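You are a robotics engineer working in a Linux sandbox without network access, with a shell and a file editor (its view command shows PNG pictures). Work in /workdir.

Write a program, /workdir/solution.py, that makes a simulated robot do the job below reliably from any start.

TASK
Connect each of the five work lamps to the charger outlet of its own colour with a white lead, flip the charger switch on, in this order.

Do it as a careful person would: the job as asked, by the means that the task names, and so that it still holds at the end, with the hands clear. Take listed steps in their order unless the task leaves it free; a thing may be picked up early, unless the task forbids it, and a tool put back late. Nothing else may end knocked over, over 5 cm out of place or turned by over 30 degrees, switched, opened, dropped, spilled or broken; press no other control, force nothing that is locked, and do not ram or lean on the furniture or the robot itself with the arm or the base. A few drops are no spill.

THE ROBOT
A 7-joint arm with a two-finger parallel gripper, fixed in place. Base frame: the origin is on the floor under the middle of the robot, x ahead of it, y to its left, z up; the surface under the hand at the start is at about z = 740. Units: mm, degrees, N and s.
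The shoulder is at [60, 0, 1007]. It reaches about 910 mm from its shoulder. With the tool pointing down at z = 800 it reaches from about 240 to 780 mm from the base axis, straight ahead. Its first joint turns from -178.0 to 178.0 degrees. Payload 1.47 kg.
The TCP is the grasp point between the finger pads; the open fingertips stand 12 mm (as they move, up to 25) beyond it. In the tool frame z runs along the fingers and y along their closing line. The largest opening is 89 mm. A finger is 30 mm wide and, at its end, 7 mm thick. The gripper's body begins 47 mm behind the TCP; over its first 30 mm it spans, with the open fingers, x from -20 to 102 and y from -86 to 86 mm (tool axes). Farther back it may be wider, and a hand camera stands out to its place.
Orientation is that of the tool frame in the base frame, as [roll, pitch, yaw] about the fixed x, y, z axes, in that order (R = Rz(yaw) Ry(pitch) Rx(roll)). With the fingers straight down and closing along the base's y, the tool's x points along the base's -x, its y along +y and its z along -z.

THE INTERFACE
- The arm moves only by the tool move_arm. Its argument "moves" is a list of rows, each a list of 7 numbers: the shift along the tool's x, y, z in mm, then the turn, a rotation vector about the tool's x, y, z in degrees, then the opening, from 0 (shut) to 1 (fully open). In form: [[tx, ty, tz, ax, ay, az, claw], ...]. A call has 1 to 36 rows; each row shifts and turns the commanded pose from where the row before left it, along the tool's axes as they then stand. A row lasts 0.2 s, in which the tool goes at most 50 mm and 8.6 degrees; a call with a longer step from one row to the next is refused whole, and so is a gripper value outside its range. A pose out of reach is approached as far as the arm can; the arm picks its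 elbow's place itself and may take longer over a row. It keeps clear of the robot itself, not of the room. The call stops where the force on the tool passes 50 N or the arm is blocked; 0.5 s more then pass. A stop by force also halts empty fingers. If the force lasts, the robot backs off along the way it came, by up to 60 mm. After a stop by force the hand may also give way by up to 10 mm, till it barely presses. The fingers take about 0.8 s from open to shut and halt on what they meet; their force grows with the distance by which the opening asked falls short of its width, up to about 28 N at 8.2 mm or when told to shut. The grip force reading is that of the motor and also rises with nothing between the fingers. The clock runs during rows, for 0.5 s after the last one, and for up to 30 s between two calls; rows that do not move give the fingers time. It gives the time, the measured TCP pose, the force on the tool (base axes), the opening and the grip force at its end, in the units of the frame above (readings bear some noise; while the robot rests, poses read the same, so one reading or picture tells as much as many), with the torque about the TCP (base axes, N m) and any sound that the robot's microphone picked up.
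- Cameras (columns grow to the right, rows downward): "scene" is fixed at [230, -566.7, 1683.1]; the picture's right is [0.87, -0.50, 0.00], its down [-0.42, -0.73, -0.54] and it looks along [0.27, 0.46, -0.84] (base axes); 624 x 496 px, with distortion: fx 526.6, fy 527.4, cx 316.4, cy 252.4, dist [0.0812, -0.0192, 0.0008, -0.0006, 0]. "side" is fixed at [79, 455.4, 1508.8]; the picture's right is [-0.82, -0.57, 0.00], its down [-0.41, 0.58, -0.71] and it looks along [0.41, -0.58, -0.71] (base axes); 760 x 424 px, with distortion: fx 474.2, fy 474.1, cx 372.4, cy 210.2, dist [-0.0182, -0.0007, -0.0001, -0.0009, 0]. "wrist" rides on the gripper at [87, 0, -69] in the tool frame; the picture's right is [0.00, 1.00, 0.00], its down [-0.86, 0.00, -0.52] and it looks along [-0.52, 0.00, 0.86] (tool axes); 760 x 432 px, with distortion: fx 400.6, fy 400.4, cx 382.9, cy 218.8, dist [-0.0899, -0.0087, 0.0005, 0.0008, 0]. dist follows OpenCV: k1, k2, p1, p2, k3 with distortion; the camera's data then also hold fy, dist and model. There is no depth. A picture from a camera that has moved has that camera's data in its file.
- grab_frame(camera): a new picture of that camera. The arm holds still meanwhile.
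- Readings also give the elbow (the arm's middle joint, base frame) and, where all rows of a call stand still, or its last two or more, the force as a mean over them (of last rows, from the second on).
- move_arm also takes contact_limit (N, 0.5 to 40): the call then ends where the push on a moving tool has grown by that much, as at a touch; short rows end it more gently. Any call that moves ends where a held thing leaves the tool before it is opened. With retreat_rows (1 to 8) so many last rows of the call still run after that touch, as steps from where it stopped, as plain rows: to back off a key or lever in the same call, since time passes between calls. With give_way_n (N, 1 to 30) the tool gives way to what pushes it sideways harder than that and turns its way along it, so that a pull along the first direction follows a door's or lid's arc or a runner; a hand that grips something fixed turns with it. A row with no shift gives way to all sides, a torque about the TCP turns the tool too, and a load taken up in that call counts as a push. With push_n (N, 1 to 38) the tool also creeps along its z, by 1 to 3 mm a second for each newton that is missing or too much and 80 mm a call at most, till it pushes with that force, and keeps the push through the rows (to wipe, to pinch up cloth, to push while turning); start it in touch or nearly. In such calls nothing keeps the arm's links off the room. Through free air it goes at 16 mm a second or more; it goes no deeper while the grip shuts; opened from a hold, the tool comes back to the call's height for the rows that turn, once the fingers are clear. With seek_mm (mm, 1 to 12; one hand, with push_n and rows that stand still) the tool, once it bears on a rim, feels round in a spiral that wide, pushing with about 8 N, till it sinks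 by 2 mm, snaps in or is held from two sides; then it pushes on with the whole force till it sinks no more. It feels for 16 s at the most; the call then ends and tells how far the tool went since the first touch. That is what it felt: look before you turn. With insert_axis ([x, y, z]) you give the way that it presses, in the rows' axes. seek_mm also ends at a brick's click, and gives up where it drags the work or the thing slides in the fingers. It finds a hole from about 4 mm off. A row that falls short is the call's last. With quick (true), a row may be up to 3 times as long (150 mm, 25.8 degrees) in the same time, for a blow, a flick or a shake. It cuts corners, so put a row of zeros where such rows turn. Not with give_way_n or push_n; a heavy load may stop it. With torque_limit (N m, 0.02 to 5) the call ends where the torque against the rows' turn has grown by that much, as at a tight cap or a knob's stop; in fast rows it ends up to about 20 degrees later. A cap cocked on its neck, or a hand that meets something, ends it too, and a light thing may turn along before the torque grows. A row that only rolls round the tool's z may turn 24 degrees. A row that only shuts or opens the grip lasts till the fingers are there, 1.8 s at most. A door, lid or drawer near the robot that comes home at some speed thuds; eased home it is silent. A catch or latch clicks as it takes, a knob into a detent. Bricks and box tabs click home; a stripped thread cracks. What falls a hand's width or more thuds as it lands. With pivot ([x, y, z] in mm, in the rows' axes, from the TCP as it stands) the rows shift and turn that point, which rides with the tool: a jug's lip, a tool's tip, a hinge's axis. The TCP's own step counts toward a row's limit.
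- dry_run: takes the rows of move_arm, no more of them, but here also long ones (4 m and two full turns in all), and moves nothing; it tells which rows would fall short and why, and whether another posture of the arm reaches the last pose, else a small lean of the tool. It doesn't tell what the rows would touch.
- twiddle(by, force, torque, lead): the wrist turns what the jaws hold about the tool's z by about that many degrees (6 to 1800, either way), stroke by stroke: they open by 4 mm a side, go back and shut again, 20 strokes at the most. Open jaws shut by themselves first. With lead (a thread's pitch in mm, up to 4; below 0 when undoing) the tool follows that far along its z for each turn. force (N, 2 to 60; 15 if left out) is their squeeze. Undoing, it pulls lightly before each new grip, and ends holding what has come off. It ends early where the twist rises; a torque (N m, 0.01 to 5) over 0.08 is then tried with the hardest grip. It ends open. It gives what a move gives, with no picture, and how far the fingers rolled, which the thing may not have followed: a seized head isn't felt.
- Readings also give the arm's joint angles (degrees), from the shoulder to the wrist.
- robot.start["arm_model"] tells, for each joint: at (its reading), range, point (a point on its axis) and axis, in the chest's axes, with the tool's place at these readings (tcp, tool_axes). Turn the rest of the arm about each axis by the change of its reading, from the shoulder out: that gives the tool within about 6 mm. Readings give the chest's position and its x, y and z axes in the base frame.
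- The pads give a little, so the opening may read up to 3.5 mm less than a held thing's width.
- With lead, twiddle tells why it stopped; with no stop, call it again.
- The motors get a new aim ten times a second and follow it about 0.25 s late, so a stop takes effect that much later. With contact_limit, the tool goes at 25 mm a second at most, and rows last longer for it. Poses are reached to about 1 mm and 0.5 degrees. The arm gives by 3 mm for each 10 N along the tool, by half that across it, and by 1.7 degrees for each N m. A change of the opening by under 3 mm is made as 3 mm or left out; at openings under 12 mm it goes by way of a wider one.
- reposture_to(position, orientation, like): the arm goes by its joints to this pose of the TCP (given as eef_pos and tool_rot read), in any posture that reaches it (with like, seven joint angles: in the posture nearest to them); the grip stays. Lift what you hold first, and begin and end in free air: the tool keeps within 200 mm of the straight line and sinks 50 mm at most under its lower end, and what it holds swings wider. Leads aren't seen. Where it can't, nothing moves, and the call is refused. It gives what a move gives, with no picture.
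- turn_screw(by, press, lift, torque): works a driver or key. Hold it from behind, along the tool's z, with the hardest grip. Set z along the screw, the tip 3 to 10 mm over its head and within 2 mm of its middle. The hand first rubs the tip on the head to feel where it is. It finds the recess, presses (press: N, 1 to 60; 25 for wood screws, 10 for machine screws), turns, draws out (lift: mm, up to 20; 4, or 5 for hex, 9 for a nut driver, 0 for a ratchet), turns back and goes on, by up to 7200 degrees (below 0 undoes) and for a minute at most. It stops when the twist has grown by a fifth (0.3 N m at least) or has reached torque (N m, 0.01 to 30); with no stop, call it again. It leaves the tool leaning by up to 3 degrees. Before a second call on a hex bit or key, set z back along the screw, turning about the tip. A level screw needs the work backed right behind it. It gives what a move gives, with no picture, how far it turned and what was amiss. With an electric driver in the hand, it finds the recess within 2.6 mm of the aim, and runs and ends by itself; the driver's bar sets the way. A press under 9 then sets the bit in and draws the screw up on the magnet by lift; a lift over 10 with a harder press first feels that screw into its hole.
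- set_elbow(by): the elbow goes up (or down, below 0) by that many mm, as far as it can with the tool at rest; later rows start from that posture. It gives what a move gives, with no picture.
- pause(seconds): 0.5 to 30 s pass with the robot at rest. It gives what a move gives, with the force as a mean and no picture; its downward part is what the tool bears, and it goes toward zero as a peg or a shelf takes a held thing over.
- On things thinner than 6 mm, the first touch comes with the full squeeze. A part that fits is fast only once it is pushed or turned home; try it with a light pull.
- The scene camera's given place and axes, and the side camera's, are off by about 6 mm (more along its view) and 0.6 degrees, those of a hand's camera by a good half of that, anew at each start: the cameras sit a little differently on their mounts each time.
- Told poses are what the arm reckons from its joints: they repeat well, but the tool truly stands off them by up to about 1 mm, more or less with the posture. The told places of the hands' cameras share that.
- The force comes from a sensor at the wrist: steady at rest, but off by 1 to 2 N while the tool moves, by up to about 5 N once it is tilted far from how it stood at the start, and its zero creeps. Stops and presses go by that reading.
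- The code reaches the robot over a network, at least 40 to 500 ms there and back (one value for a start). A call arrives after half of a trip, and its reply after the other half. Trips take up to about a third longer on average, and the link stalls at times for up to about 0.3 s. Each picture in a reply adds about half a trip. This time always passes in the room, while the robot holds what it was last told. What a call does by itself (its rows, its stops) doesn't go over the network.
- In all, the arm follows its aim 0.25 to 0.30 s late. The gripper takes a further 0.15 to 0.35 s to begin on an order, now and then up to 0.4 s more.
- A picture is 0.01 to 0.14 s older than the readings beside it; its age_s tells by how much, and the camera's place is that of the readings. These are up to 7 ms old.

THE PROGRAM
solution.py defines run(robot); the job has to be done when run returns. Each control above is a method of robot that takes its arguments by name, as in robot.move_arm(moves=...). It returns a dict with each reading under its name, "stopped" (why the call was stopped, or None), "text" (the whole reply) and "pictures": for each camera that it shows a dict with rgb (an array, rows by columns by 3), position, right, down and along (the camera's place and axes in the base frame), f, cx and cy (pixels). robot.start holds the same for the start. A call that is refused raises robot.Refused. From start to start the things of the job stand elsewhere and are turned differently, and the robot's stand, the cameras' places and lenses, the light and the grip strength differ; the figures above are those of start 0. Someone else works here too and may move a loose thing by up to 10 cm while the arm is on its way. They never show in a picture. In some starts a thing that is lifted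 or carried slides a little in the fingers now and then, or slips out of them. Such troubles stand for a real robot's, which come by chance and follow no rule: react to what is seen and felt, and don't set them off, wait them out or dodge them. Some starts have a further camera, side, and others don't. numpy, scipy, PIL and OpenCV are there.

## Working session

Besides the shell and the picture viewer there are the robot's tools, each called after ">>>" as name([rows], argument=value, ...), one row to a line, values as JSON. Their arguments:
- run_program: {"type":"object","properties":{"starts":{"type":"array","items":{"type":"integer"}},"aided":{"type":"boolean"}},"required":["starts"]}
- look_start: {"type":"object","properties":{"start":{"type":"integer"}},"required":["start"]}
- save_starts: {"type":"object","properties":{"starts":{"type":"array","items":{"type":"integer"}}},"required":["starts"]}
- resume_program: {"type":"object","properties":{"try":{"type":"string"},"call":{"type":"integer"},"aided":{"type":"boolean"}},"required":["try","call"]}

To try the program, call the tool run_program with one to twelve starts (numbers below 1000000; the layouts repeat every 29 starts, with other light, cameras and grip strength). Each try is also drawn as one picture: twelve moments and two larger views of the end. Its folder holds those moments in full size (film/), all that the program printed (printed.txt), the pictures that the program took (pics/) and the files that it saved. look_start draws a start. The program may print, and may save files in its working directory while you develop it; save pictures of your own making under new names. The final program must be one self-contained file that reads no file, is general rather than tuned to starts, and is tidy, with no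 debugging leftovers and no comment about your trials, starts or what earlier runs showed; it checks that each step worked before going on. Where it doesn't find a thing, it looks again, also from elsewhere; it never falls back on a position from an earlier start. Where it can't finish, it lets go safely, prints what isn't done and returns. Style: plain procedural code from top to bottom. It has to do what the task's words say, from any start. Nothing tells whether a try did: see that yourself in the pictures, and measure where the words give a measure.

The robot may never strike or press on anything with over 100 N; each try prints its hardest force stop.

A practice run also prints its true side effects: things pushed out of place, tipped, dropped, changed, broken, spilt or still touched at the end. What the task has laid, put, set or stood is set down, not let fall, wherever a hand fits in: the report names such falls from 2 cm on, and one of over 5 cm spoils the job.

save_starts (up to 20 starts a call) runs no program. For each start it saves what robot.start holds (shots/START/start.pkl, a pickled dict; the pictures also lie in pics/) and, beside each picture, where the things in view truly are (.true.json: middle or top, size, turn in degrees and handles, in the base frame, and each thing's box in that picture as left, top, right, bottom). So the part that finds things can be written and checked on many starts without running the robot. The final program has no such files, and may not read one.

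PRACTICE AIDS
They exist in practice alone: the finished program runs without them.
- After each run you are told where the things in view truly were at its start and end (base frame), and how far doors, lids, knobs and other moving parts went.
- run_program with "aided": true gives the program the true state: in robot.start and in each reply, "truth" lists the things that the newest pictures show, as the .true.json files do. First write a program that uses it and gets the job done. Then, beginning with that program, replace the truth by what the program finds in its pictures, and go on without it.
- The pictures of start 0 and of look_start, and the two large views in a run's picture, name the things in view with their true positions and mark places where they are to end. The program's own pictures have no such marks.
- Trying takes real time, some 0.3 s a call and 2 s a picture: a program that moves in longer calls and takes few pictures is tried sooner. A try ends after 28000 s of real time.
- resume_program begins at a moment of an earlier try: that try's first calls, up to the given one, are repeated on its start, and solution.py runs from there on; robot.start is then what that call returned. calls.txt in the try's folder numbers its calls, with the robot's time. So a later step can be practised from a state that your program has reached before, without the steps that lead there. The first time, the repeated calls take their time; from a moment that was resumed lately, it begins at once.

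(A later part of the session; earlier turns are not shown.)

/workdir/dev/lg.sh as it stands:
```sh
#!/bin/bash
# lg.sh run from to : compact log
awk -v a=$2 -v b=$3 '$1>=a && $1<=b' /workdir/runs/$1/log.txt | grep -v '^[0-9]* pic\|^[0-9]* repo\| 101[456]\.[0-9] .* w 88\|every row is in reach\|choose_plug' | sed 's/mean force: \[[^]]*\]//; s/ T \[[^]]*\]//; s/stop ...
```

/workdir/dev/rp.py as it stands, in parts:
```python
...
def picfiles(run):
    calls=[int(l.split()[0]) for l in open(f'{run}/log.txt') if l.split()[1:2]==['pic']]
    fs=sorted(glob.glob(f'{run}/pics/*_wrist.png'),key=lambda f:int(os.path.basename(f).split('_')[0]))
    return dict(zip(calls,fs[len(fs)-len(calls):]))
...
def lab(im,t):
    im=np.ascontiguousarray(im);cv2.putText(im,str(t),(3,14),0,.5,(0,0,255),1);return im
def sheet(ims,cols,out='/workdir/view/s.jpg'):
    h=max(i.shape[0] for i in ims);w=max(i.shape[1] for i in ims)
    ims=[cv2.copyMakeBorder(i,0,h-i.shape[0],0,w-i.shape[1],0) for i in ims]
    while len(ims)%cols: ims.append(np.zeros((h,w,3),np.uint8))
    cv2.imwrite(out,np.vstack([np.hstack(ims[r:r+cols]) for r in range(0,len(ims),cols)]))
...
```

```bash
cd /workdir; ls runs/014_start13 | head -30; cat runs/014_start13/printed.txt; bash dev/lg.sh 014_start13 100 205 230
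```

```text
bot_002.pkl
bot_004.pkl
bot_006.pkl
bot_008.pkl
bot_010.pkl
bot_012.pkl
bot_014.pkl
bot_016.pkl
bot_018.pkl
bot_020.pkl
bot_022.pkl
bot_024.pkl
bot_026.pkl
bot_029.pkl
bot_037.pkl
bot_047.pkl
bot_049.pkl
bot_051.pkl
bot_053.pkl
bot_055.pkl
bot_057.pkl
bot_059.pkl
bot_062.pkl
bot_069.pkl
bot_076.pkl
bot_078.pkl
bot_080.pkl
bot_082.pkl
bot_084.pkl
bot_086.pkl
Not done: these lamps aren't connected, so the charger stays off: red, yellow, blue, purple
41:oL 73:oO 102:pL 136:pO! 170:pO! 204:pO! 238:pO! 272:pO! 306:pO! 340:pO! 374:pO! 408:pO! 442:pO! 476:pO! 510:pO! 544:pO! 576:draw_o 576:pO! 611:draw_o 611:pO! 645:pO! 679:pO! 713:pO! 747:pO! 781:pO! 815:pO! 849:pO! 883:pO! 917:pO! real 14717s
100 move 7 {'contact_limit': 22} t218 [ 655. -349.7 797.3 -179.4 0.1 -0.3] F [0.7, 1.6, 0.9] w 11.9 j3 -18 j7 142 e 1120 heard: snap | stopped in row 6: limit
100 push_home [[purple lamp] [-29.1 -0. 20.4] -179.9 0.0] -> True
101 move 2 t219 [ 653.8 -350.2 795.9 -179.8 -0. 0. ] F [0.1, -0.3, -0.2] w 21.9 j3 -18 j7 142 e 1122 
102 move 6 t221 [ 650.5 -349.5 954.5 -179.8 -0.1 0. ] F [0.0, -0.1, -0.4] w 21.9 j3 -20 j7 144 e 1144 
102 plug_in [<442.2 -208.5 h123.0 s0.96> [purple lamp]] -> True
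115 find_leads -> [L([<472.7 3.4 h-85.5 s0.94> <516.2 5.4 h-87.0 s0.95>] None c3 t-182) L([<593.7 -42.1 h100.5 s0.96> <636.7 -32.6 h100.5 s0.96>] None c3 t184) L([<404.7 -231.6 h123.0 s0.95>] ('purple', 'lamp') c2 t58) L([<400.2 -
117 find_again [. <404.7 -231.6 h123.0 s0.95>] -> <404.2 -232.6 h121.5 s0.95>
117 plug_is_free True
119 move 4 t258 [ 407.4 -237.9 830.6 -58.5 -0.2 -0. ] F [0.1, -0.4, -0.2] w 30.0 j3 0 j7 24 e 1296 
120 find_again [. <404.2 -232.6 h121.5 s0.95>] -> <402.2 -230.6 h121.5 s0.96>
122 move 2 t260 [ 405.1 -235.5 811.8 -58.5 -0.1 0. ] F [-0.2, -0.3, -0.1] w 21.9 j3 0 j7 24 e 1293 
123 move 3 {'contact_limit': 4} t263 [ 405. -235.6 766.2 -58.5 -0.1 0. ] F [0.0, -0.4, 0.1] w 21.9 j3 0 j7 24 e 1281 
124 move 2 t265 [ 404.9 -235.5 766.2 -58.5 -0.1 0. ] F [-0.1, -0.2, 0.0] w 11.9 j3 0 j7 24 e 1281 
124 take -> 11.9
125 move 22 {'contact_limit': 7} t277 [ 612. -164.2 796. -179.6 -0.1 -0.1] F [0.0, -0.3, -0.3] w 11.9 j3 -10 j7 158 e 1226 
126 move 2 {'contact_limit': 7} t279 [ 630.1 -164.5 795.6 -179.6 -0.1 -0.1] F [0.1, -0.5, -0.2] w 11.9 j3 -10 j7 158 e 1215 
127 find_hole [. <675.7 -164.6 h0.1>] -> <675.6 -164.4 h0.1 s0.89>
127 measure_held_plug -> [[-23.5 0. 8.4] -21.8]
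128 move 4 t282 [ 651.2 -164.7 786.5 -179.9 6. -0.2] F [-0.2, -0.1, -0.3] w 11.9 j3 -10 j7 161 e 1179 
129 move 8 {'contact_limit': 22} t284 [ 652. -165.7 783.8 -180.2 7.7 -0.4] F [-0.9, -0.1, -0.1] w 11.9 j3 -11 j7 161 e 1171 stopped in row 5: limit
130 move 5 {'push_n': 20} t301 [ 651.9 -171. 779.7 -180.5 8.2 -0.7] F [-9.5, -1.9, 2.4] w 11.9 j3 -12 j7 160 e 1166 | the tool went since the first touch: [-0.1, -5.0, -3.6]
131 move 5 {'push_n': 32} t318 [ 652. -176. 776.6 -179.7 8.2 -3.8] F [-9.2, -1.6, 2.4] w 11.9 j3 -11 j7 157 e 1159 | the tool went since the first touch: [0.1, -5.5, -2.9]
132 move 4 t320 [ 626.7 -172.9 777. -179.2 7.7 -4. ] F [0.1, -0.3, 0.1] w 11.9 j3 -11 j7 155 e 1184 
132 push_home [[purple outlet] [-28.6 -0. 20.2] -179.9 0.0] -> False
133 move 9 {'contact_limit': 7} t326 [ 536.7 -163.4 812.8 -179.2 -0. 0.1] F [0.3, -0.3, 0.0] w 11.9 j3 -15 j7 155 e 1266 
134 move 3 {'contact_limit': 4} t329 [ 536.9 -163.7 766.4 -179.2 -0.1 0.1] F [0.5, 0.0, 1.1] w 11.9 j3 -14 j7 153 e 1250 
135 move 2 t331 [ 536.9 -163.7 766.3 -179.2 -0.1 0.1] F [-0.2, -0.5, 0.0] w 21.9 j3 -14 j7 153 e 1250 
136 move 7 t334 [ 532.8 -163.5 954.7 -179.1 -0.1 0.1] F [-0.1, -0.5, -0.2] w 21.9 j3 -18 j7 158 e 1292 
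136 plug_in [<404.7 -231.6 h123.0 s0.95> [purple outlet]] -> False
144 move 5 t350 [ 357.6 144.9 1015. -0. 31.3 0. ] F [-0.1, -0.7, -0.2] w 88.8 j3 32 j7 13 e 1191 
149 find_leads -> [L([<516.2 5.4 h-87.0 s0.95> <472.7 2.9 h-85.5 s0.95>] None c3 t182) L([<637.2 -33.1 h100.5 s0.96> <593.7 -42.1 h100.5 s0.96>] None c2 t-184) L([<534.2 -155.6 h60.0 s0.96>] ('purple', 'lamp') c2 t118) L([<400.2 -
151 find_again [. <534.2 -155.6 h60.0 s0.96>] -> <534.2 -155.6 h60.0 s0.96>
151 plug_is_free True
153 move 4 t371 [ 531.1 -160.8 831.3 -120.1 -0.2 -0.1] F [0.2, -0.4, 0.2] w 30.5 j3 -2 j7 101 e 1274 
154 find_again [. <534.2 -155.6 h60.0 s0.96>] -> <534.2 -153.6 h60.0 s0.97>
156 move 2 t374 [ 530.7 -158.8 811.3 -120.1 -0.2 -0.1] F [0.1, -0.6, -0.1] w 22.4 j3 -2 j7 101 e 1269 
157 move 3 {'contact_limit': 4} t377 [ 531.2 -158.7 766.4 -120.1 -0.1 -0.1] F [0.2, -0.6, -0.1] w 22.4 j3 -2 j7 100 e 1254 
158 move 2 t378 [ 531.1 -158.7 766.4 -120.1 -0.1 -0.1] F [0.0, -0.6, -0.3] w 11.9 j3 -2 j7 100 e 1254 
158 take -> 11.9
159 move 14 {'contact_limit': 7} t385 [ 611.6 -164.6 796.1 -179.9 -0.1 -0.1] F [0.2, -0.5, 0.1] w 11.9 j3 -12 j7 157 e 1226 
160 move 2 {'contact_limit': 7} t387 [ 629.3 -164.2 795.3 -179.9 -0. -0.1] F [0.1, -0.6, -0.1] w 11.9 j3 -12 j7 158 e 1215 
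161 find_hole [. <675.7 -164.6 h0.1>] -> <675.7 -164.7 h0.1 s0.89>
161 measure_held_plug -> [[-23.9 0. 8.6] -21.8]
162 move 4 t390 [ 650.4 -164.3 786.6 -179.9 6.1 -0.1] F [-1.2, -0.7, -0.5] w 11.9 j3 -12 j7 160 e 1179 
163 move 7 {'contact_limit': 22} t391 [ 650.7 -165. 785.7 -180. 6.8 -0.4] F [-4.3, -0.1, 0.2] w 11.9 j3 -12 j7 160 e 1176 stopped in row 4: limit
164 move 5 {'push_n': 20} t409 [ 650.5 -167.5 781.2 -180.7 6.5 1.3] F [-10.1, -2.6, 2.3] w 11.9 j3 -14 j7 161 e 1175 | the tool went since the first touch: [0.0, -2.9, -5.4]
165 move 5 {'push_n': 32} t426 [ 650.5 -173.6 779.9 -179.3 6.5 -2.6] F [-9.4, -1.1, 2.5] w 11.9 j3 -13 j7 156 e 1170 | the tool went since the first touch: [0.1, -6.2, -0.9]
166 move 4 t427 [ 624.7 -172.1 779.2 -179.3 6. -2.8] F [0.3, -0.8, -0.4] w 11.9 j3 -13 j7 155 e 1192 
166 push_home [[purple outlet] [-28.9 -0. 20.5] -179.9 0.0] -> False
167 move 9 {'contact_limit': 7} t434 [ 554. -102.6 813.2 -179.3 0.2 -0.1] F [0.1, -0.4, -0.4] w 11.9 j3 -16 j7 162 e 1266 
168 move 3 {'contact_limit': 4} t437 [ 554. -102.6 766.6 -179.2 0.2 -0.1] F [0.1, -0.1, -0.2] w 11.9 j3 -14 j7 160 e 1249 
169 move 2 t439 [ 554.1 -102.7 766.7 -179.3 0.2 -0.1] F [0.0, -0.3, 0.1] w 21.9 j3 -14 j7 160 e 1249 
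170 move 7 t441 [ 551.4 -102.2 955.7 -179.2 0.1 -0.1] F [-0.1, -0.5, -0.2] w 21.9 j3 -18 j7 166 e 1292 
170 plug_in [<534.2 -155.6 h60.0 s0.96> [purple outlet]] -> False
183 find_leads -> [L([<472.8 4.3 h-85.5 s0.94> <516.3 7.3 h-85.5 s0.95>] None c3 t-182) L([<561.3 -100.7 h42.0 s0.96>] ('purple', 'lamp') c2 t128) L([<636.8 -30.7 h102.0 s0.96> <593.8 -39.7 h102.0 s0.95>] None c3 t-174) L([<400.3 
185 find_again [. <561.3 -100.7 h42.0 s0.96>] -> <560.8 -103.2 h42.0 s0.97>
185 plug_is_free True
187 move 4 t477 [ 556.3 -106.7 830.9 -138.1 -0. -0. ] F [0.1, -0.5, -0.2] w 29.7 j3 -4 j7 125 e 1271 
188 find_again [. <560.8 -103.2 h42.0 s0.97>] -> <561.3 -101.7 h42.0 s0.97>
190 move 2 t480 [ 557.5 -105.6 811.6 -138.1 -0. -0. ] F [0.0, -0.6, 0.0] w 21.6 j3 -4 j7 125 e 1265 
191 move 3 {'contact_limit': 4} t482 [ 556.9 -105.7 766.5 -138.1 -0. -0. ] F [-0.1, -0.3, 0.0] w 21.6 j3 -4 j7 124 e 1250 
192 move 2 t484 [ 556.8 -105.7 766.5 -138.1 -0. -0. ] F [-0.1, -0.6, 0.2] w 11.9 j3 -4 j7 124 e 1250 
192 take -> 11.9
193 move 12 {'contact_limit': 7} t491 [ 611.6 -164.1 795.9 -179.9 -0.1 -0.2] F [0.2, -0.5, -0.1] w 11.9 j3 -12 j7 157 e 1225 
194 move 2 {'contact_limit': 7} t493 [ 630.1 -164.8 796.5 -179.9 -0.1 -0.2] F [0.1, -0.2, -0.5] w 11.9 j3 -10 j7 158 e 1215 
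195 find_hole [. <675.7 -164.6 h0.1>] -> <675.6 -164.7 h0.1 s0.89>
195 measure_held_plug -> [[-20.8 0. 3.7] -31.4]
196 move 5 t496 [ 650.4 -164.9 779.8 -179.8 6.6 0.1] F [-7.1, 0.2, 1.6] w 11.9 j3 -11 j7 161 e 1175 
197 move 8 {'contact_limit': 22} t497 [ 651.1 -166. 777.6 -179.9 8.2 -0.2] F [-0.6, -0.1, 0.0] w 11.9 j3 -11 j7 161 e 1168 stopped in row 5: limit
198 move 5 {'push_n': 20} t515 [ 651.2 -172.8 776.7 -179.9 8.8 -0.8] F [-11.4, -0.5, 3.4] w 11.9 j3 -12 j7 160 e 1162 | the tool went since the first touch: [0.0, -6.7, -1.3]
199 move 5 {'push_n': 32} t532 [ 651.4 -179.4 776.3 -179.8 8.8 -0.5] F [-12.7, -0.3, 3.6] w 11.9 j3 -13 j7 159 e 1160 | the tool went since the first touch: [0.0, -6.5, -0.7]
200 move 4 t534 [ 626.2 -176.8 775.3 -179.8 8.1 -0.7] F [-0.1, -0.4, -0.1] w 11.9 j3 -14 j7 158 e 1184 
200 push_home [[purple outlet] [-29. 0. 20.5] -179.9 0.0] -> False
201 move 9 {'contact_limit': 7} t540 [ 536.5 -206.6 812.8 -179.7 0.1 0.2] F [-0.2, -0.5, -0.4] w 11.9 j3 -17 j7 150 e 1259 
202 move 3 {'contact_limit': 4} t543 [ 537. -207.3 766.9 -179.7 0.1 0.2] F [0.0, -0.3, -0.1] w 11.9 j3 -16 j7 148 e 1242 
203 move 2 t545 [ 536.9 -207.3 766.9 -179.7 0.1 0.2] F [-0.1, -0.4, 0.0] w 21.9 j3 -16 j7 148 e 1242 
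204 move 7 t547 [ 533. -206.4 955.5 -179.7 -0. 0.2] F [-0.2, -0.4, 0.4] w 21.9 j3 -20 j7 154 e 1287 
204 plug_in [<561.3 -100.7 h42.0 s0.96> [purple outlet]] -> False
```

```bash
cd /workdir; cat > dev/t.py <<'E'
from rp import *
run='/workdir/runs/014_start13'
pf=picfiles(run)
ims=[]
for n in (37,69,98,127,161,195):
    n=min(pf,key=lambda k:abs(k-n))
    im=cv2.imread(pf[n]); ims.append(lab(cv2.resize(im[170:400,270:500],None,fx=2,fy=2),n))
sheet(ims,3)
E
cd dev; python t.py; grep -h measure_held ../runs/014_start*/log.txt | awk '{print $NF}' | sort | uniq -c | sort -k2 | head -60
```

```text
      2 -20.3]
      4 -21.8]
      1 -23.5]
      3 -25.4]
      5 -27.8]
      4 -31.4]
      4 -35.5]
      1 -4.3]
     72 0.0]
```

View /workdir/view/s.jpg

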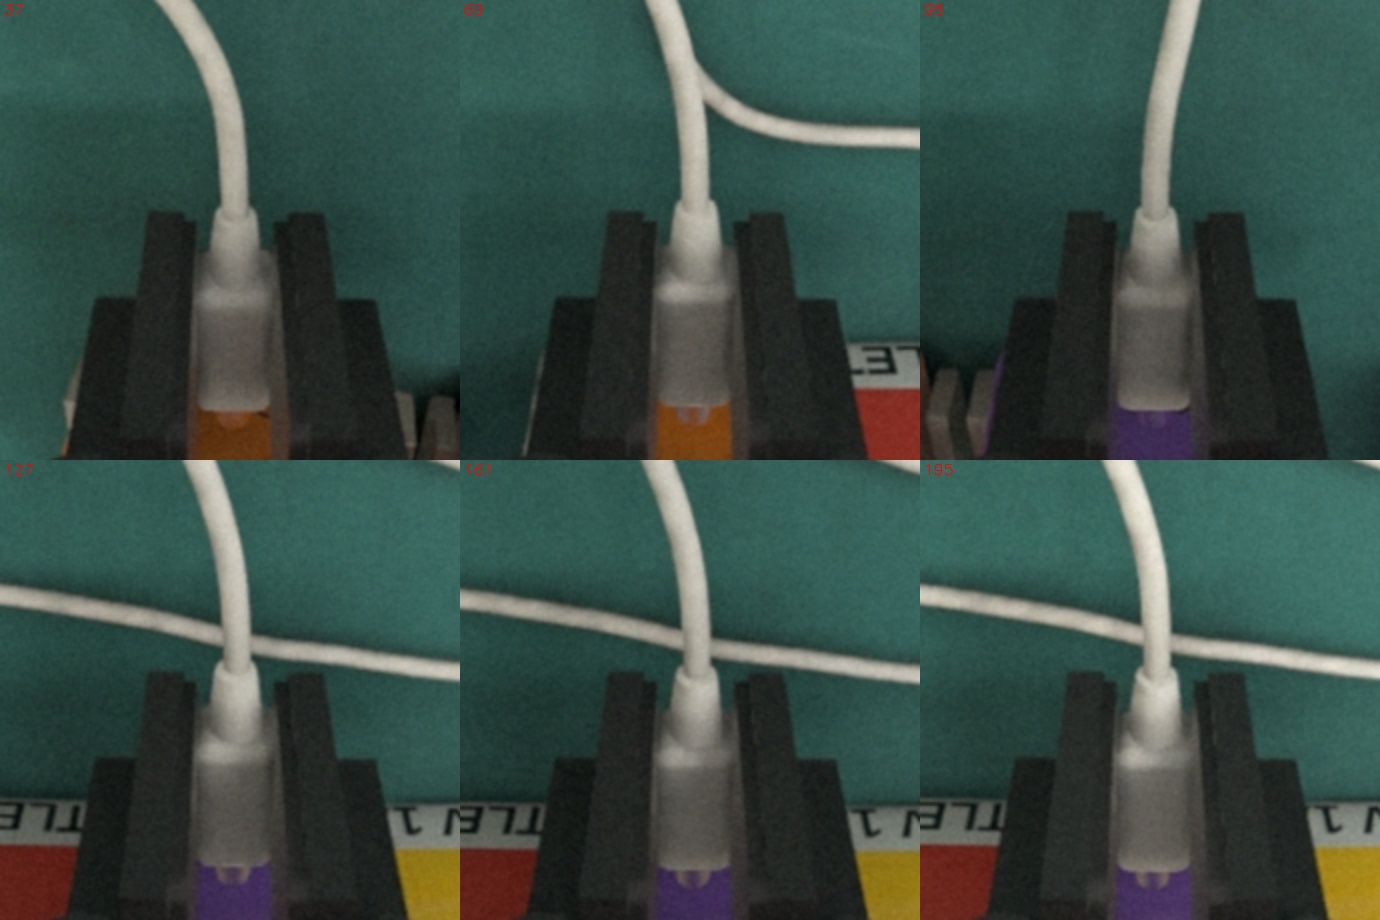

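```bash
cd /workdir; cat runs/014_start11/printed.txt; bash dev/lg.sh 014_start11 300 480 200
```

```text
Not done: these lamps aren't connected, so the charger stays off: blue
35:draw_o 61:return 96:rO 125:rL 149:draw_o 149:yL! 178:yO 207:yL 236:pO 265:pL 294:oL 323:oO 346:bL! 375:bO 399:draw_o 399:bL! 423:draw_o 423:bL! 447:draw_o 447:bL! 471:draw_o 471:bL! 495:draw_o 495:bL! 520:draw_o 520:bL! 545:draw_o 545:bL! 571:draw_o 571:bL! 595:draw_o 595:bL! 619:draw_o 619:bL! 643:draw_o 643:bL! 669:draw_o 669:bL! 695:draw_o 695:bL! 721:draw_o 721:bL! 750:draw_o 799:draw_o 831:draw_o 831:bL! 855:draw_o 855:bL! 879:draw_o 879:bL! 896:draw_o 896:bL! 910:draw_o 910:bL! 924:draw_o 924:bL! 938:draw_o 938:bL! 952:draw_o 952:bL! real 9115s
307 find_leads -> [L([<410.9 -253.1 h93.0 s0.94>] ('orange', 'lamp') c2 t86) L([<506.9 209.9 h-37.5 s0.97> <492.9 183.4 h-37.5 s0.96>] None c3 t182)]
309 find_again [. <410.9 -253.1 h93.0 s0.94>] -> <410.9 -252.6 h93.0 s0.94>
309 plug_is_free True
311 move 4 t615 [ 411.5 -258. 831.7 -87.1 0.2 0.1] F [-0.3, 0.1, 0.3] w 30.0 j3 2 j7 51 e 1293 
312 find_again [. <410.9 -252.6 h93.0 s0.94>] -> <409.9 -250.6 h93.0 s0.96>
314 move 2 t617 [ 410.1 -256.7 811.6 -87.1 0.1 0.1] F [-0.3, 0.3, 0.5] w 22.0 j3 1 j7 51 e 1290 
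315 move 3 {'contact_limit': 4} t620 [ 410. -256.5 766.5 -87.1 0.1 0. ] F [-0.5, 0.2, 0.5] w 22.0 j3 1 j7 51 e 1277 
316 move 2 t621 [ 410. -256.5 766.6 -87.1 0.1 0. ] F [-0.7, 0.1, 0.7] w 12.0 j3 1 j7 51 e 1277 
316 take -> 12.0
317 move 18 {'contact_limit': 7} t634 [ 610.6 -154.6 796.3 -179.9 0.2 0. ] F [-0.2, 0.2, 0.2] w 12.0 j3 -7 j7 161 e 1228 
318 move 2 {'contact_limit': 7} t636 [ 628.6 -154.1 796.8 -179.9 0.2 0. ] F [-0.4, 0.0, 0.1] w 12.0 j3 -7 j7 161 e 1218 
319 find_hole [. <674.7 -154.3 h0.0>] -> <673.0 -152.3 h0.0 s0.89>
319 measure_held_plug -> [[-29. 0. 20.5] 0.0]
320 move 3 t637 [ 642.5 -153. 796. -179.9 0.2 -0.1] F [-0.5, -0.1, -0.1] w 12.0 j3 -7 j7 162 e 1209 
321 move 8 {'contact_limit': 22} t640 [ 657.2 -152.9 796.8 -180.1 1. -0.2] F [-0.7, -0.2, 0.0] w 12.0 j3 -7 j7 162 e 1197 heard: snap | stopped in row 8: limit
321 push_home [[orange outlet] [-29. -0. 20.5] -180.0 0.0] -> True
322 move 2 t641 [ 657.2 -152.9 796.8 -180.1 1. -0.2] F [-0.4, 0.1, 0.2] w 22.0 j3 -7 j7 162 e 1197 
323 move 6 t643 [ 654.9 -153.5 954.9 -180.1 1. -0.2] F [-0.5, 0.3, 0.4] w 22.0 j3 -10 j7 163 e 1233 
323 plug_in [<410.9 -253.1 h93.0 s0.94> [orange outlet]] -> True
329 move 8 t656 [ 526.9 244.2 1016. 0.2 31.2 0.1] F [-0.5, 0.0, 0.3] w 88.8 j3 66 j7 27 e 1289 
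331 move 5 t658 [ 356.6 243.7 1016. 0.1 31.2 0.1] F [-0.5, 0.0, 0.3] w 88.8 j3 41 j7 34 e 1240 
336 find_leads -> [L([<506.5 210.4 h-37.5 s0.96> <492.5 183.9 h-37.5 s0.96>] None c3 t182)]
338 find_again [. <506.5 210.4 h-37.5 s0.96>] -> <506.5 210.4 h-37.5 s0.95>
338 plug_is_free True
340 move 4 t674 [501.5 214.2 831.6 142.5 -0. -0.1] F [-0.6, 0.1, 0.1] w 29.6 j3 0 j7 -116 e 1277 
341 find_again [. <506.5 210.4 h-37.5 s0.95>] -> <507.0 210.4 h-37.5 s0.97>
343 move 2 t677 [502.6 213.7 811.3 142.5 -0. -0.2] F [-0.5, 0.3, 0.2] w 21.6 j3 0 j7 -117 e 1272 
344 move 3 {'contact_limit': 4} t680 [502.9 215.5 768.8 142.5 -0. -0.1] F [-0.2, -0.1, 0.3] w 21.6 j3 1 j7 -116 e 1257 stopped in row 3: limit
344 take -> 0.0
345 move 2 t681 [503. 215.4 769.2 142.5 -0. -0.2] F [-0.1, -0.1, 0.2] w 21.6 j3 1 j7 -116 e 1257 
346 move 7 t683 [500.3 216.8 955.6 142.5 -0.1 -0.2] F [-0.6, -0.2, 0.1] w 21.6 j3 2 j7 -116 e 1295 
346 plug_in [<506.5 210.4 h-37.5 s0.96> [blue lamp]] -> False
348 move 2 t689 [ 526.8 243.5 1016. -0.1 31. -0. ] F [-0.1, 0.0, 0.2] w 88.4 j3 9 j7 49 e 1304 
352 move 8 t694 [ 526.6 -296.5 1016. -0.1 31. -0.1] F [-0.4, 0.4, 0.4] w 88.4 j3 -80 j7 -42 e 1294 
359 find_leads -> [L([<490.3 181.2 h-39.0 s0.96> <507.3 209.7 h-37.5 s0.96>] None c3 t-178)]
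361 find_again [. <490.3 181.2 h-39.0 s0.96>] -> <490.3 181.2 h-39.0 s0.95>
361 plug_is_free True
363 move 4 t712 [485.3 185.2 830.7 140.9 0.2 0.3] F [-0.4, 0.2, 0.3] w 30.4 j3 1 j7 -117 e 1285 
364 find_again [. <490.3 181.2 h-39.0 s0.95>] -> <490.3 181.2 h-39.0 s0.96>
366 move 2 t714 [485.2 184.8 811.2 140.9 0.1 -0. ] F [-0.6, 0.0, -0.1] w 22.4 j3 1 j7 -117 e 1281 
367 move 3 {'contact_limit': 4} t716 [485.7 184.9 766.4 140.9 0.1 -0. ] F [-0.2, 0.0, 0.1] w 22.4 j3 1 j7 -117 e 1267 
368 move 2 t718 [485.7 184.9 766.6 140.9 0.1 -0. ] F [-0.2, -0.3, 0.6] w 12.0 j3 1 j7 -117 e 1267 
368 take -> 12.0
369 move 14 {'contact_limit': 7} t730 [610.9 21.3 796.2 180. -0. 0.2] F [-0.3, 0.1, 0.0] w 12.0 j3 6 j7 -175 e 1240 
370 move 2 {'contact_limit': 7} t732 [628.8 21.8 796.8 180.1 -0. 0.2] F [-0.4, 0.0, 0.0] w 12.0 j3 6 j7 -175 e 1231 
371 find_hole [. <674.6 21.7 h0.0>] -> <672.1 23.5 h0.0 s0.87>
371 measure_held_plug -> [[-28.9 0. 20.5] 0.0]
372 move 3 t733 [641.5 23.5 796.8 180.1 -0. 0.2] F [-0.5, 0.0, -0.1] w 12.0 j3 6 j7 -175 e 1223 
373 move 8 {'contact_limit': 22} t736 [656.6 23.4 796.4 180.1 0.8 0.4] F [-1.1, -0.4, 0.1] w 12.0 j3 9 j7 -173 e 1211 heard: snap | stopped in row 8: limit
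373 push_home [[blue outlet] [-28.9 0. 20.5] 180.0 -0.0] -> True
374 move 2 t737 [656.6 23.5 796.4 180.1 0.8 0.4] F [-0.2, 0.2, 0.2] w 22.0 j3 9 j7 -173 e 1211 
375 move 6 t739 [654.2 23.5 955.3 180.1 0.8 0.4] F [-0.3, -0.1, -0.2] w 22.0 j3 11 j7 -174 e 1248 
375 plug_in [<490.3 181.2 h-39.0 s0.96> [blue outlet]] -> True
385 move 8 t756 [ 356.1 -26.6 1015. 0. 31.2 0. ] F [0.0, -0.3, 0.2] w 88.8 j3 -8 j7 -1 e 1172 
388 find_leads -> [L([<517.9 215.3 h49.5 s0.95>] ('blue', 'outlet') c2 t126)]
390 find_again [. <517.9 215.3 h49.5 s0.95>] -> <517.4 215.8 h49.5 s0.94>
390 plug_is_free True
390 find_hold -> [<490.0 181.4 h56.7> 43.0]
392 move 4 t768 [490.2 181.3 830.6 56.8 -0.1 0. ] F [-0.4, 0.3, 0.4] w 30.0 j3 1 j7 -34 e 1285 
393 move 2 t769 [490.2 181.3 810.5 56.8 -0.1 0. ] F [-0.4, -0.2, 0.2] w 15.2 j3 1 j7 -34 e 1280 
394 move 3 {'contact_limit': 4} t772 [490.4 181.5 765.6 56.8 -0.1 0. ] F [-0.1, 0.0, 0.1] w 15.2 j3 1 j7 -34 e 1265 
395 move 2 t773 [490.4 181.5 765.7 56.8 -0.1 0. ] F [-0.3, 0.2, 0.2] w 3.2 j3 1 j7 -34 e 1265 
395 take -> 3.2
396 move 7 {'contact_limit': 5} t777 [440.1 131.2 779.4 47.2 0. 0. ] F [-0.1, 0.2, 0.1] w 3.2 j3 -1 j7 -28 e 1290 
397 move 2 {'contact_limit': 4} t779 [440. 131.4 769.1 47.2 0. 0. ] F [-0.2, 0.0, 0.1] w 3.2 j3 -1 j7 -28 e 1286 
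398 move 2 t780 [440. 131.3 769.2 47.2 0. 0. ] F [-0.4, -0.3, -0.1] w 15.2 j3 -1 j7 -28 e 1286 
399 move 7 t782 [441.9 133.1 955.3 47.2 0. 0. ] F [-0.6, 0.3, 0.2] w 15.2 j3 -1 j7 -28 e 1305 
399 draw_out [<517.9 215.3 h49.5 s0.95> .] -> None
399 plug_in [<517.9 215.3 h49.5 s0.95> [blue lamp]] -> False
401 move 2 t787 [ 526.6 243.3 1016. -0.1 30.9 0.2] F [0.0, 0.2, 0.0] w 88.8 j3 8 j7 49 e 1304 
412 find_leads -> [L([<470.7 165.4 h60.0 s0.96>] ('blue', 'outlet') c2 t118)]
414 find_again [. <470.7 165.4 h60.0 s0.96>] -> <471.2 166.4 h60.0 s0.94>
414 plug_is_free True
414 find_hold -> [<449.3 126.7 h65.4> 43.0]
416 move 4 t808 [449. 126.7 830.5 65.5 -0. 0.2] F [-0.4, 0.1, 0.0] w 29.6 j3 -1 j7 -48 e 1298 
417 move 2 t810 [449.4 126.6 810.5 65.5 -0. 0.2] F [-0.1, -0.1, 0.0] w 14.4 j3 -1 j7 -48 e 1295 
418 move 3 {'contact_limit': 4} t812 [449.5 126.6 766.2 65.5 -0. 0.2] F [-0.3, 0.1, 0.3] w 14.4 j3 0 j7 -48 e 1284 
419 move 2 t814 [449.5 126.6 766.3 65.5 -0. 0.2] F [-0.3, -0.2, 0.2] w 2.8 j3 0 j7 -48 e 1284 
419 take -> 2.8
420 move 6 {'contact_limit': 5} t817 [439. 76.5 779.3 70.2 0.1 -0. ] F [-0.4, 0.0, 0.4] w 2.8 j3 -2 j7 -60 e 1293 
421 move 2 {'contact_limit': 4} t819 [439.1 76.9 768.3 70.3 0.2 0. ] F [-0.1, -0.2, 0.5] w 2.8 j3 -2 j7 -60 e 1290 
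422 move 2 t820 [439.1 76.8 768.4 70.8 0.1 0. ] F [-0.2, -0.2, 0.5] w 14.8 j3 -2 j7 -60 e 1290 
423 move 7 t822 [439.7 79.4 955.3 70.8 0.2 -0. ] F [0.1, 0.2, 0.1] w 14.8 j3 -2 j7 -59 e 1304 
423 draw_out [<470.7 165.4 h60.0 s0.96> .] -> None
423 plug_in [<470.7 165.4 h60.0 s0.96> [blue lamp]] -> False
425 move 2 t828 [ 356.3 243.2 1015. 0.1 31.1 0.1] F [-0.1, 0.0, 0.1] w 88.8 j3 6 j7 64 e 1279 
436 find_leads -> [L([<455.4 119.0 h69.0 s0.95>] ('blue', 'outlet') c2 t106)]
438 find_again [. <455.4 119.0 h69.0 s0.95>] -> <454.4 119.0 h70.5 s0.94>
438 plug_is_free True
438 find_hold -> [<441.0 77.7 h76.7> 43.0]
440 move 4 t850 [441.4 77.6 831.2 76.9 0.1 0.3] F [-0.4, -0.1, 0.3] w 30.0 j3 -1 j7 -66 e 1302 
441 move 2 t851 [441.1 77.9 810.1 76.9 0.1 0.3] F [-0.3, -0.2, 0.1] w 15.2 j3 -1 j7 -66 e 1299 
442 move 3 {'contact_limit': 4} t854 [441.5 77.7 765.5 76.9 0.1 0.3] F [-0.3, -0.2, 0.3] w 15.2 j3 0 j7 -66 e 1288 
443 move 2 t855 [441.5 77.7 765.5 76.9 0.1 0.2] F [-0.3, 0.0, 0.4] w 3.2 j3 0 j7 -66 e 1288 
443 take -> 3.2
444 move 6 {'contact_limit': 5} t859 [430.9 27.5 780.2 74.9 -0.2 -0.2] F [0.0, 0.2, 0.1] w 3.2 j3 -4 j7 -70 e 1296 
445 move 2 {'contact_limit': 4} t860 [431. 27.7 768.3 74.9 -0.2 -0.1] F [-0.1, 0.0, 0.4] w 3.2 j3 -3 j7 -71 e 1293 
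446 move 2 t862 [430.9 27.7 768.4 74.9 -0.2 -0.1] F [0.0, 0.0, 0.4] w 14.8 j3 -3 j7 -71 e 1293 
447 move 7 t864 [431.8 30.9 955.1 75. -0.2 -0.2] F [-0.1, -0.2, 0.6] w 15.2 j3 -3 j7 -69 e 1302 
447 draw_out [<455.4 119.0 h69.0 s0.95> .] -> None
447 plug_in [<455.4 119.0 h69.0 s0.95> [blue lamp]] -> False
460 find_leads -> [L([<442.7 71.0 h75.0 s0.92>] ('blue', 'outlet') c2 t100)]
462 find_again [. <442.7 71.0 h75.0 s0.92>] -> <442.7 70.5 h75.0 s0.93>
462 plug_is_free True
462 find_hold -> [<432.9 30.9 h78.7> 43.0]
464 move 4 t892 [432.9 30.9 830.2 78.7 0. 0.1] F [-0.1, 0.0, 0.1] w 30.0 j3 -1 j7 -74 e 1303 
465 move 2 t894 [432.6 30.8 810.3 78.7 -0. 0. ] F [0.1, 0.0, 0.5] w 14.8 j3 -1 j7 -74 e 1301 
466 move 3 {'contact_limit': 4} t896 [432.9 30.9 765.6 78.7 -0. 0. ] F [-0.1, 0.1, 0.2] w 14.8 j3 -1 j7 -74 e 1292 
467 move 2 t898 [432.9 30.9 765.7 78.7 -0. 0. ] F [0.0, 0.0, 0.2] w 2.8 j3 -1 j7 -74 e 1292 
467 take -> 2.8
468 move 6 {'contact_limit': 5} t902 [423.2 -19. 779.8 77.7 0. 0.1] F [-0.5, -0.3, -0.1] w 2.8 j3 -4 j7 -81 e 1298 
469 move 2 {'contact_limit': 4} t903 [422.9 -19. 769.2 77.7 0. 0.1] F [-0.3, -0.2, 0.4] w 2.8 j3 -4 j7 -81 e 1295 
470 move 2 t904 [423. -19. 769.3 77.7 0. 0.1] F [-0.2, -0.2, 0.7] w 14.8 j3 -4 j7 -81 e 1295 
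471 move 7 t906 [423.5 -15.6 955.2 77.7 -0. 0. ] F [-0.4, 0.1, 0.2] w 14.8 j3 -4 j7 -79 e 1301 
471 draw_out [<442.7 71.0 h75.0 s0.92> .] -> None
471 plug_in [<442.7 71.0 h75.0 s0.92> [blue lamp]] -> False
473 move 2 t912 [ 356.1 243.6 1016. -0.1 31.1 -0.1] F [-0.4, 0.0, 0.3] w 88.8 j3 6 j7 64 e 1279 
```

```bash
cd /workdir; ls runs/014_start11/map*; ls runs/014_start11 | grep -v 'bot_\|map_'; ls runs/*.png runs/014* -d | head -30
```

```text
runs/014_start11/map_024.png
runs/014_start11/map_048.png
runs/014_start11/map_080.png
runs/014_start11/map_109.png
runs/014_start11/map_138.png
runs/014_start11/map_162.png
runs/014_start11/map_191.png
runs/014_start11/map_220.png
runs/014_start11/map_249.png
runs/014_start11/map_278.png
runs/014_start11/map_307.png
runs/014_start11/map_336.png
runs/014_start11/map_359.png
runs/014_start11/map_388.png
runs/014_start11/map_412.png
runs/014_start11/map_436.png
runs/014_start11/map_460.png
runs/014_start11/map_484.png
runs/014_start11/map_508.png
runs/014_start11/map_533.png
runs/014_start11/map_558.png
runs/014_start11/map_584.png
runs/014_start11/map_608.png
runs/014_start11/map_632.png
runs/014_start11/map_656.png
runs/014_start11/map_682.png
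runs/014_start11/map_708.png
runs/014_start11/map_734.png
runs/014_start11/map_750.png
runs/014_start11/map_788.png
runs/014_start11/map_816.png
runs/014_start11/map_844.png
runs/014_start11/map_868.png
runs/014_start11/map_892.png
runs/014_start11/map_908.png
runs/014_start11/map_922.png
runs/014_start11/map_936.png
runs/014_start11/map_950.png
calls.txt
film
film.png
log.txt
pics
printed.txt
solution.py
runs/014_start1
runs/014_start11
runs/014_start13
runs/014_start15
runs/014_start21
runs/014_start26
runs/014_start3
runs/014_start6ls: cannot access 'runs/*.png': No such file or directory
```

```bash
cd /workdir; cat runs/014_start21/printed.txt; grep -n "find_leads\|plug_is_free\|find_hold\|take ->\|plug_in\|return_lamp\|lamp_in_place\|can_reach\|find_again" runs/014_start21/log.txt | cut -d: -f2- | awk '$1<300' | cut -c1-190
```

```text
Done: all five lamps are connected and the charger is on.
40:rO 74:rL! 118:return 153:rL 200:yO 224:draw_o 224:yL! 250:draw_o 250:rL! 294:return 324:draw_o 324:rL! 354:draw_o 354:rL! 380:draw_o 380:rL! 406:draw_o 406:rL! 432:draw_o 432:rL! 456:draw_o 456:rL! 485:rL 509:draw_o 509:yL! 551:draw_o 551:yL! 575:draw_o 575:yL! 600:draw_o 600:yL! 625:draw_o 625:yL! 655:yL 687:bO 715:draw_o 715:bL! 741:draw_o 741:bL! 767:draw_o 767:bL! 793:draw_o 793:bL! 820:draw_o 820:bL! 849:bL 878:oO 907:oL 938:pL 967:pO 990:switch real 10780s
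24    find_leads  -> [L([<484.3 158.4 h-64.5 s0.92> <445.3 138.4 h-63.0 s0.90>] None c3 t182) L([<550.8 107.4 h102.0 s0.93> <593.8 116.9 h102.0 s0.93>] None c7 t182) L([<442.3 -150.1 h121.5 
26    find_again [. <593.8 116.9 h102.0 s0.93>] -> <593.8 116.4 h102.0 s0.93>
26    plug_is_free True
29    find_again [. <593.8 116.4 h102.0 s0.93>] -> <592.8 116.4 h102.0 s0.94>
40    plug_in [<593.8 116.9 h102.0 s0.93> [red outlet]] -> True
53    find_leads  -> [L([<484.8 157.8 h-64.5 s0.91> <445.8 137.8 h-63.0 s0.91>] None c4 t182) L([<551.3 107.3 h102.0 s0.92>] ('red', 'outlet') c4 t76) L([<442.3 -150.2 h121.5 s0.93> <479.8 -
55    find_again [. <551.3 107.3 h102.0 s0.92>] -> <551.3 106.3 h102.0 s0.91>
55    plug_is_free True
58    find_again [. <551.3 106.3 h102.0 s0.91>] -> <550.3 106.3 h102.0 s0.92>
74    plug_in [<551.3 107.3 h102.0 s0.92> [red lamp]] -> False
87    lamp_in_place [[. . . . . .] <725.0 -14.4 h0.1 s0.93> red <726.0 170.6 h0.4 s0.67>] -> False
105    find_leads  -> [L([<445.5 138.2 h-63.0 s0.91> <484.5 158.2 h-64.5 s0.92>] None c4 t-180) L([<588.0 208.2 h57.0 s0.93>] ('red', 'outlet') c3 t114) L([<680.5 72.2 h-91.5 s0.95> <636.5 7
118    return_lamp [red 185.0] -> None
137    find_leads  -> [L([<445.6 137.9 h-63.0 s0.91> <484.6 157.9 h-64.5 s0.92>] None c4 t-182) L([<680.6 72.4 h-91.5 s0.94> <637.1 73.4 h-90.0 s0.93>] None c3 t182) L([<588.1 208.9 h57.0 s0
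139    find_again [. <588.1 208.9 h57.0 s0.94>] -> <587.1 207.9 h58.5 s0.92>
139    plug_is_free True
142    find_again [. <587.1 207.9 h58.5 s0.92>] -> <587.1 207.4 h57.0 s0.94>
153    plug_in [<588.1 208.9 h57.0 s0.94> [red lamp]] -> True
166    lamp_in_place [[. . . . . .] <725.0 -14.4 h0.1 s0.93> red <722.0 170.5 h0.4 s0.70>] -> False
184    find_leads  -> [L([<484.8 157.8 h-63.0 s0.91> <445.3 138.3 h-63.0 s0.91>] None c4 t180) L([<479.8 -126.7 h121.5 s0.93> <442.3 -150.2 h121.5 s0.93>] None c3 t-180) L([<680.3 72.3 h-91.
186    find_again [. <636.8 73.3 h-90.0 s0.93>] -> <636.8 72.8 h-90.0 s0.93>
186    plug_is_free True
189    find_again [. <636.8 72.8 h-90.0 s0.93>] -> <635.8 71.3 h-91.5 s0.94>
200    plug_in [<636.8 73.3 h-90.0 s0.93> [yellow outlet]] -> True
213    find_leads  -> [L([<484.7 158.2 h-63.0 s0.92> <445.2 138.7 h-63.0 s0.91>] None c4 t180) L([<681.2 71.7 h-93.0 s0.94>] ('yellow', 'outlet') c3 t278) L([<479.7 -126.8 h121.5 s0.93> <442
215    find_again [. <681.2 71.7 h-93.0 s0.94>] -> <681.2 71.7 h-93.0 s0.94>
215    plug_is_free True
215    find_hold  -> [<681.2 121.7 h-78.6> 53.0]
224    plug_in [<681.2 71.7 h-93.0 s0.94> [yellow lamp]] -> False
237    find_leads  -> [L([<659.2 227.5 h25.5 s0.88>] ('red', 'outlet') c3 t136) L([<445.2 138.5 h-63.0 s0.91> <484.7 158.0 h-63.0 s0.88>] None c4 t-182) L([<665.2 172.5 h-49.5 s0.95>] ('yell
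239    find_again [. <659.2 227.5 h25.5 s0.88>] -> <659.2 227.0 h25.5 s0.85>
239    plug_is_free False
241    find_hold  -> [<560.1 199.5 h28.1> 103.0]
250    plug_in [<659.2 227.5 h25.5 s0.88> [red lamp]] -> False
263    lamp_in_place [[. . . . . .] <725.0 -14.4 h0.1 s0.93> red <726.7 171.1 h0.1 s0.65>] -> False
281    find_leads  -> [L([<599.2 181.9 h40.5 s0.83>] ('red', 'outlet') c4 t134) L([<633.7 165.4 h4.5 s0.91>] ('yellow', 'outlet') c3 t172) L([<445.7 137.9 h-63.0 s0.92> <483.7 159.4 h-64.5 s
294    return_lamp [red 185.0] -> None
```

```bash
cd /workdir; cat > dev/t.py <<'E'
from rp import *
run='/workdir/runs/014_start11'
pf=picfiles(run)
ims=[lab(cv2.imread(pf[n]),n) for n in (338,341)]
sheet(ims,2)
E
cd dev; python t.py
```

```text
(no output)
```

View /workdir/view/s.jpg

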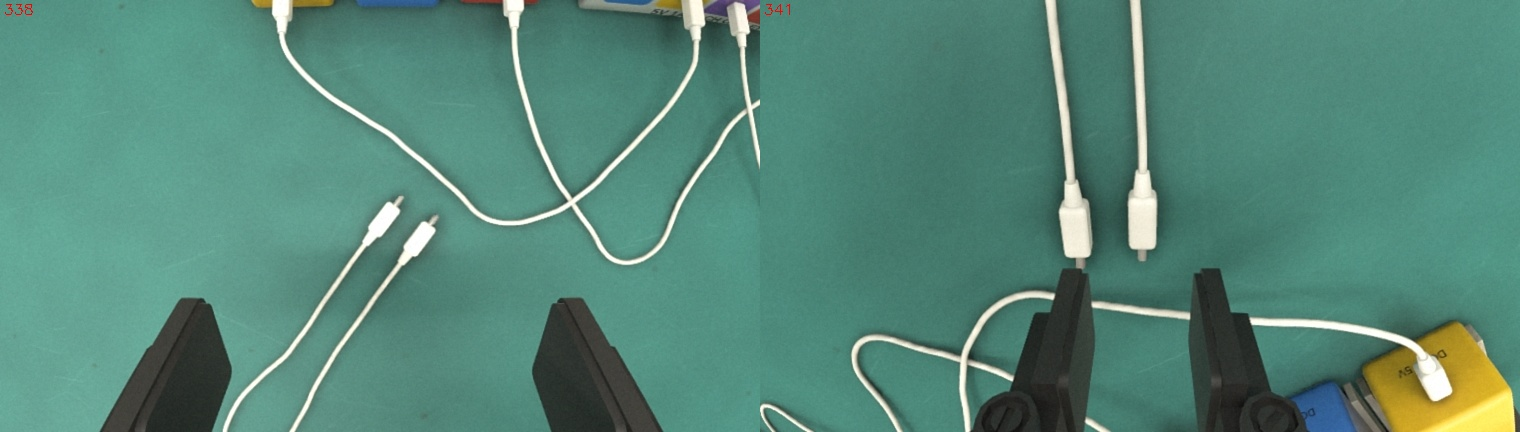

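```bash
cd /workdir; bash dev/lg.sh 014_start21 58 74 220; echo; bash dev/lg.sh 014_start21 142 153 220; echo; bash dev/lg.sh 014_start21 215 224 200; grep -n "stopped in" runs/014_start21/log.txt | grep -v limit | cut -c1-330
```

```text
58 find_again [. <551.3 106.3 h102.0 s0.91>] -> <550.3 106.3 h102.0 s0.92>
60 move 2 t127 [551. 100.3 811.7 -78.2 -0.1 0.1] F [-0.3, -0.2, -0.6] w 22.0 j3 -4 j7 88 e 1268 
61 move 3 {'contact_limit': 4} t130 [551.1 100.2 766.6 -78.2 -0.1 0. ] F [-0.2, 0.1, -0.6] w 22.0 j3 -4 j7 88 e 1253 
62 move 2 t132 [551.1 100.2 766.8 -78.2 -0.1 0.1] F [-0.3, 0.0, -0.5] w 12.0 j3 -4 j7 88 e 1253 
62 take -> 12.0
63 move 19 {'contact_limit': 7} t141 [ 662. 170.2 796.3 -180. -0.1 0.1] F [-0.4, -0.1, -0.7] w 12.0 j3 -42 j7 175 e 1165 
64 move 2 {'contact_limit': 7} t143 [ 679.9 170.4 796.1 -180. -0.1 0.1] F [-0.3, -0.1, -1.1] w 12.0 j3 -41 j7 176 e 1152 
65 find_hole [. <726.0 170.6 h0.1>] -> <723.0 169.7 h0.1 s0.90>
65 measure_held_plug -> [[-24.5 0. 9.7] -20.3]
66 move 4 t145 [ 697.5 169.2 788.7 -179.9 5.9 -0.1] F [-0.5, -0.1, -0.7] w 12.0 j3 -50 j7 175 e 1098 
67 move 8 {'contact_limit': 22} t147 [ 699.5 169.7 788.1 -180. 6.7 0. ] F [-3.9, -0.1, 0.4] w 12.0 j3 -53 j7 175 e 1087 stopped in row 4: limit
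68 move 5 {'push_n': 20} t160 [ 704.7 168.4 801.7 -178.6 9. -2.6] F [-4.5, 0.3, -0.1] w 12.0 j3 -49 j7 175 e 1081 | the tool went since the first touch: [5.1, -1.4, 13.5] | stopped in row 5: it sank and bears again, or i
69 move 5 {'push_n': 32} t177 [ 705.5 173.9 811.6 -179.4 9.7 0.4] F [-5.4, 0.2, -3.1] w 12.0 j3 -74 j7 176 e 1050 | the tool went since the first touch: [0.2, 5.8, 9.9]
70 move 4 t179 [ 677.8 172.8 812.9 -179.3 9.2 0.9] F [1.9, -1.8, -3.3] w 12.0 j3 -76 j7 170 e 1068 
70 push_home [[red lamp] [-29.1 -0. 20.9] -179.9 -0.0] -> False
71 move 8 {'contact_limit': 7} t184 [ 587.1 203.4 814.3 -179.3 -0.5 0. ] F [-0.3, -0.3, -0.6] w 12.0 j3 -83 j7 161 e 1096 
72 move 3 {'contact_limit': 4} t187 [ 587.2 203.2 768.3 -179.3 -0.4 0. ] F [-1.0, 0.1, 0.5] w 12.0 j3 -79 j7 160 e 1076 
73 move 2 t189 [ 587.2 203.2 768.3 -179.3 -0.7 0.4] F [-0.3, -0.5, -0.6] w 22.0 j3 -79 j7 160 e 1075 
74 move 7 t191 [ 582.1 203.7 956.5 -179.3 -0.8 0.4] F [-0.3, -0.4, -0.7] w 22.0 j3 -95 j7 165 e 1147 
74 plug_in [<551.3 107.3 h102.0 s0.92> [red lamp]] -> False

142 find_again [. <587.1 207.9 h58.5 s0.92>] -> <587.1 207.4 h57.0 s0.94>
144 move 2 t324 [ 584.1 202.5 811.3 -122.9 0.1 -0.2] F [-0.5, -0.2, -0.6] w 21.6 j3 -8 j7 141 e 1239 
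145 move 3 {'contact_limit': 4} t327 [ 583.8 202.4 766.4 -122.9 0.1 -0.2] F [-0.4, -0.5, -0.7] w 21.6 j3 -7 j7 140 e 1223 
146 move 2 t329 [ 583.6 202.3 766.3 -122.9 0.1 -0.2] F [-0.5, -0.3, -0.7] w 12.0 j3 -7 j7 140 e 1223 
146 take -> 12.0
147 move 14 {'contact_limit': 7} t336 [ 657.1 171. 795.8 -179.9 -0. 0. ] F [-0.2, -0.4, -0.9] w 12.0 j3 -42 j7 175 e 1168 
148 move 2 {'contact_limit': 7} t338 [ 675. 170.5 795.7 -179.9 -0. 0. ] F [-0.5, -0.6, -0.9] w 12.0 j3 -42 j7 176 e 1155 
149 find_hole [. <722.0 170.5 h0.1>] -> <718.4 169.8 h0.1 s0.92>
149 measure_held_plug -> [[-28.4 0. 18. ] -4.3]
150 move 3 t340 [ 688.7 170.3 795.6 -179.9 4.5 0.1] F [-0.6, -0.1, -0.9] w 12.0 j3 -46 j7 175 e 1120 
151 move 9 {'contact_limit': 22} t342 [ 708.4 170.1 797.2 -180.1 4.7 0.1] F [-1.6, -0.1, 1.4] w 12.0 j3 -54 j7 175 e 1088 heard: snap | stopped in row 8: limit
151 push_home [[red lamp] [-29.3 -0. 20.2] -179.9 -0.0] -> True
152 move 2 t344 [ 709. 169.3 795.8 -180. 4.3 -0.2] F [-0.7, 0.0, -0.6] w 22.0 j3 -54 j7 175 e 1090 
153 move 6 t346 [ 707.5 168.2 946.4 -179.9 4. 0.3] F [0.0, -0.1, -0.9] w 22.0 j3 -104 j7 176 e 1088 out of reach, approached as far as the arm can: row 5 (row 5: joint 7 at its end (1 is at the shoulder); short by 8.0 mm
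153 plug_in [<588.1 208.9 h57.0 s0.94> [red lamp]] -> True

215 find_again [. <681.2 71.7 h-93.0 s0.94>] -> <681.2 71.7 h-93.0 s0.94>
215 plug_is_free True
215 find_hold -> [<681.2 121.7 h-78.6> 53.0]
217 move 4 t468 [680.9 121.2 829.6 -78.5 -0.1 -0.3] F [-0.6, -0.2, -0.6] w 29.6 j3 -1 j7 89 e 1198 
218 move 2 t469 [680.8 121.5 810.6 -78.4 0.1 0. ] F [-0.5, -0.5, -0.8] w 15.6 j3 -1 j7 89 e 1193 
219 move 3 {'contact_limit': 4} t472 [681.2 121.5 765.5 -78.5 0.1 0. ] F [-0.7, -0.2, -0.8] w 15.6 j3 -1 j7 89 e 1175 
220 move 2 t474 [681.2 121.5 765.6 -78.4 0.1 0.1] F [-0.7, -0.3, -1.0] w 2.9 j3 -1 j7 89 e 1175 
220 take -> 2.9
221 move 15 {'contact_limit': 5} t480 [629.3 218.7 779.9 -72.4 0.2 0.2] F [0.8, -3.0, -0.8] w 2.9 j3 1 j7 94 e 1199 stopped in row 10: limit
222 move 2 {'contact_limit': 4} t482 [630.8 218.1 769.9 -72.1 -0.2 0.2] F [1.6, -3.6, 0.0] w 2.9 j3 1 j7 93 e 1194 
223 move 2 t484 [631.3 218. 769.7 -72.2 -0.1 0.3] F [0.0, -1.5, -0.5] w 14.4 j3 1 j7 94 e 1194 
224 move 7 t486 [634.9 203. 945.1 -72.7 1.4 -0.3] F [9.6, -12.0, -14.4] w 14.0 j3 0 j7 93 e 1239 
224 draw_out [<681.2 71.7 h-93.0 s0.94> .] -> None
224 plug_in [<681.2 71.7 h-93.0 s0.94> [yellow lamp]] -> False
90:68 move 5 {'push_n': 20} t160 [ 704.7  168.4  801.7 -178.6    9.    -2.6] F [-4.5, 0.3, -0.1] T [-0.05, -0.07, 0.01] w 12.0 j3 -49 j7 175 e 1081 mean force: [-9.18, -0.07, -0.18] | the tool went since the first touch: [5.1, -1.4, 13.5] | stopped in row 5: it sank and bears again, or is held from two sides; the commanded pose 
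```

```bash
cd /workdir; cat > dev/t.py <<'E'
from rp import *
run='/workdir/runs/014_start21'
pf=picfiles(run)
print([k for k in pf if k<260])
ims=[lab(cv2.imread(pf[n]),n) for n in pf if n in (66,67,149,215,239,241)]
ims+=[lab(cv2.imread(f'{run}/map_{n:03d}.png')[:432,100:860],n) for n in (213,237)]
sheet(ims,2)
E
cd dev; python t.py
```

```text
[2, 4, 6, 8, 10, 12, 14, 16, 18, 20, 22, 24, 26, 29, 36, 43, 45, 47, 49, 51, 53, 55, 58, 65, 77, 79, 81, 83, 85, 87, 89, 91, 93, 95, 97, 99, 101, 103, 105, 107, 109, 121, 123, 125, 127, 129, 131, 133, 135, 137, 139, 142, 149, 156, 158, 160, 162, 164, 166, 168, 170, 172, 174, 176, 178, 180, 182, 184, 186, 189, 196, 203, 205, 207, 209, 211, 213, 215, 227, 229, 231, 233, 235, 237, 239, 241, 253, 255, 257, 259]
```

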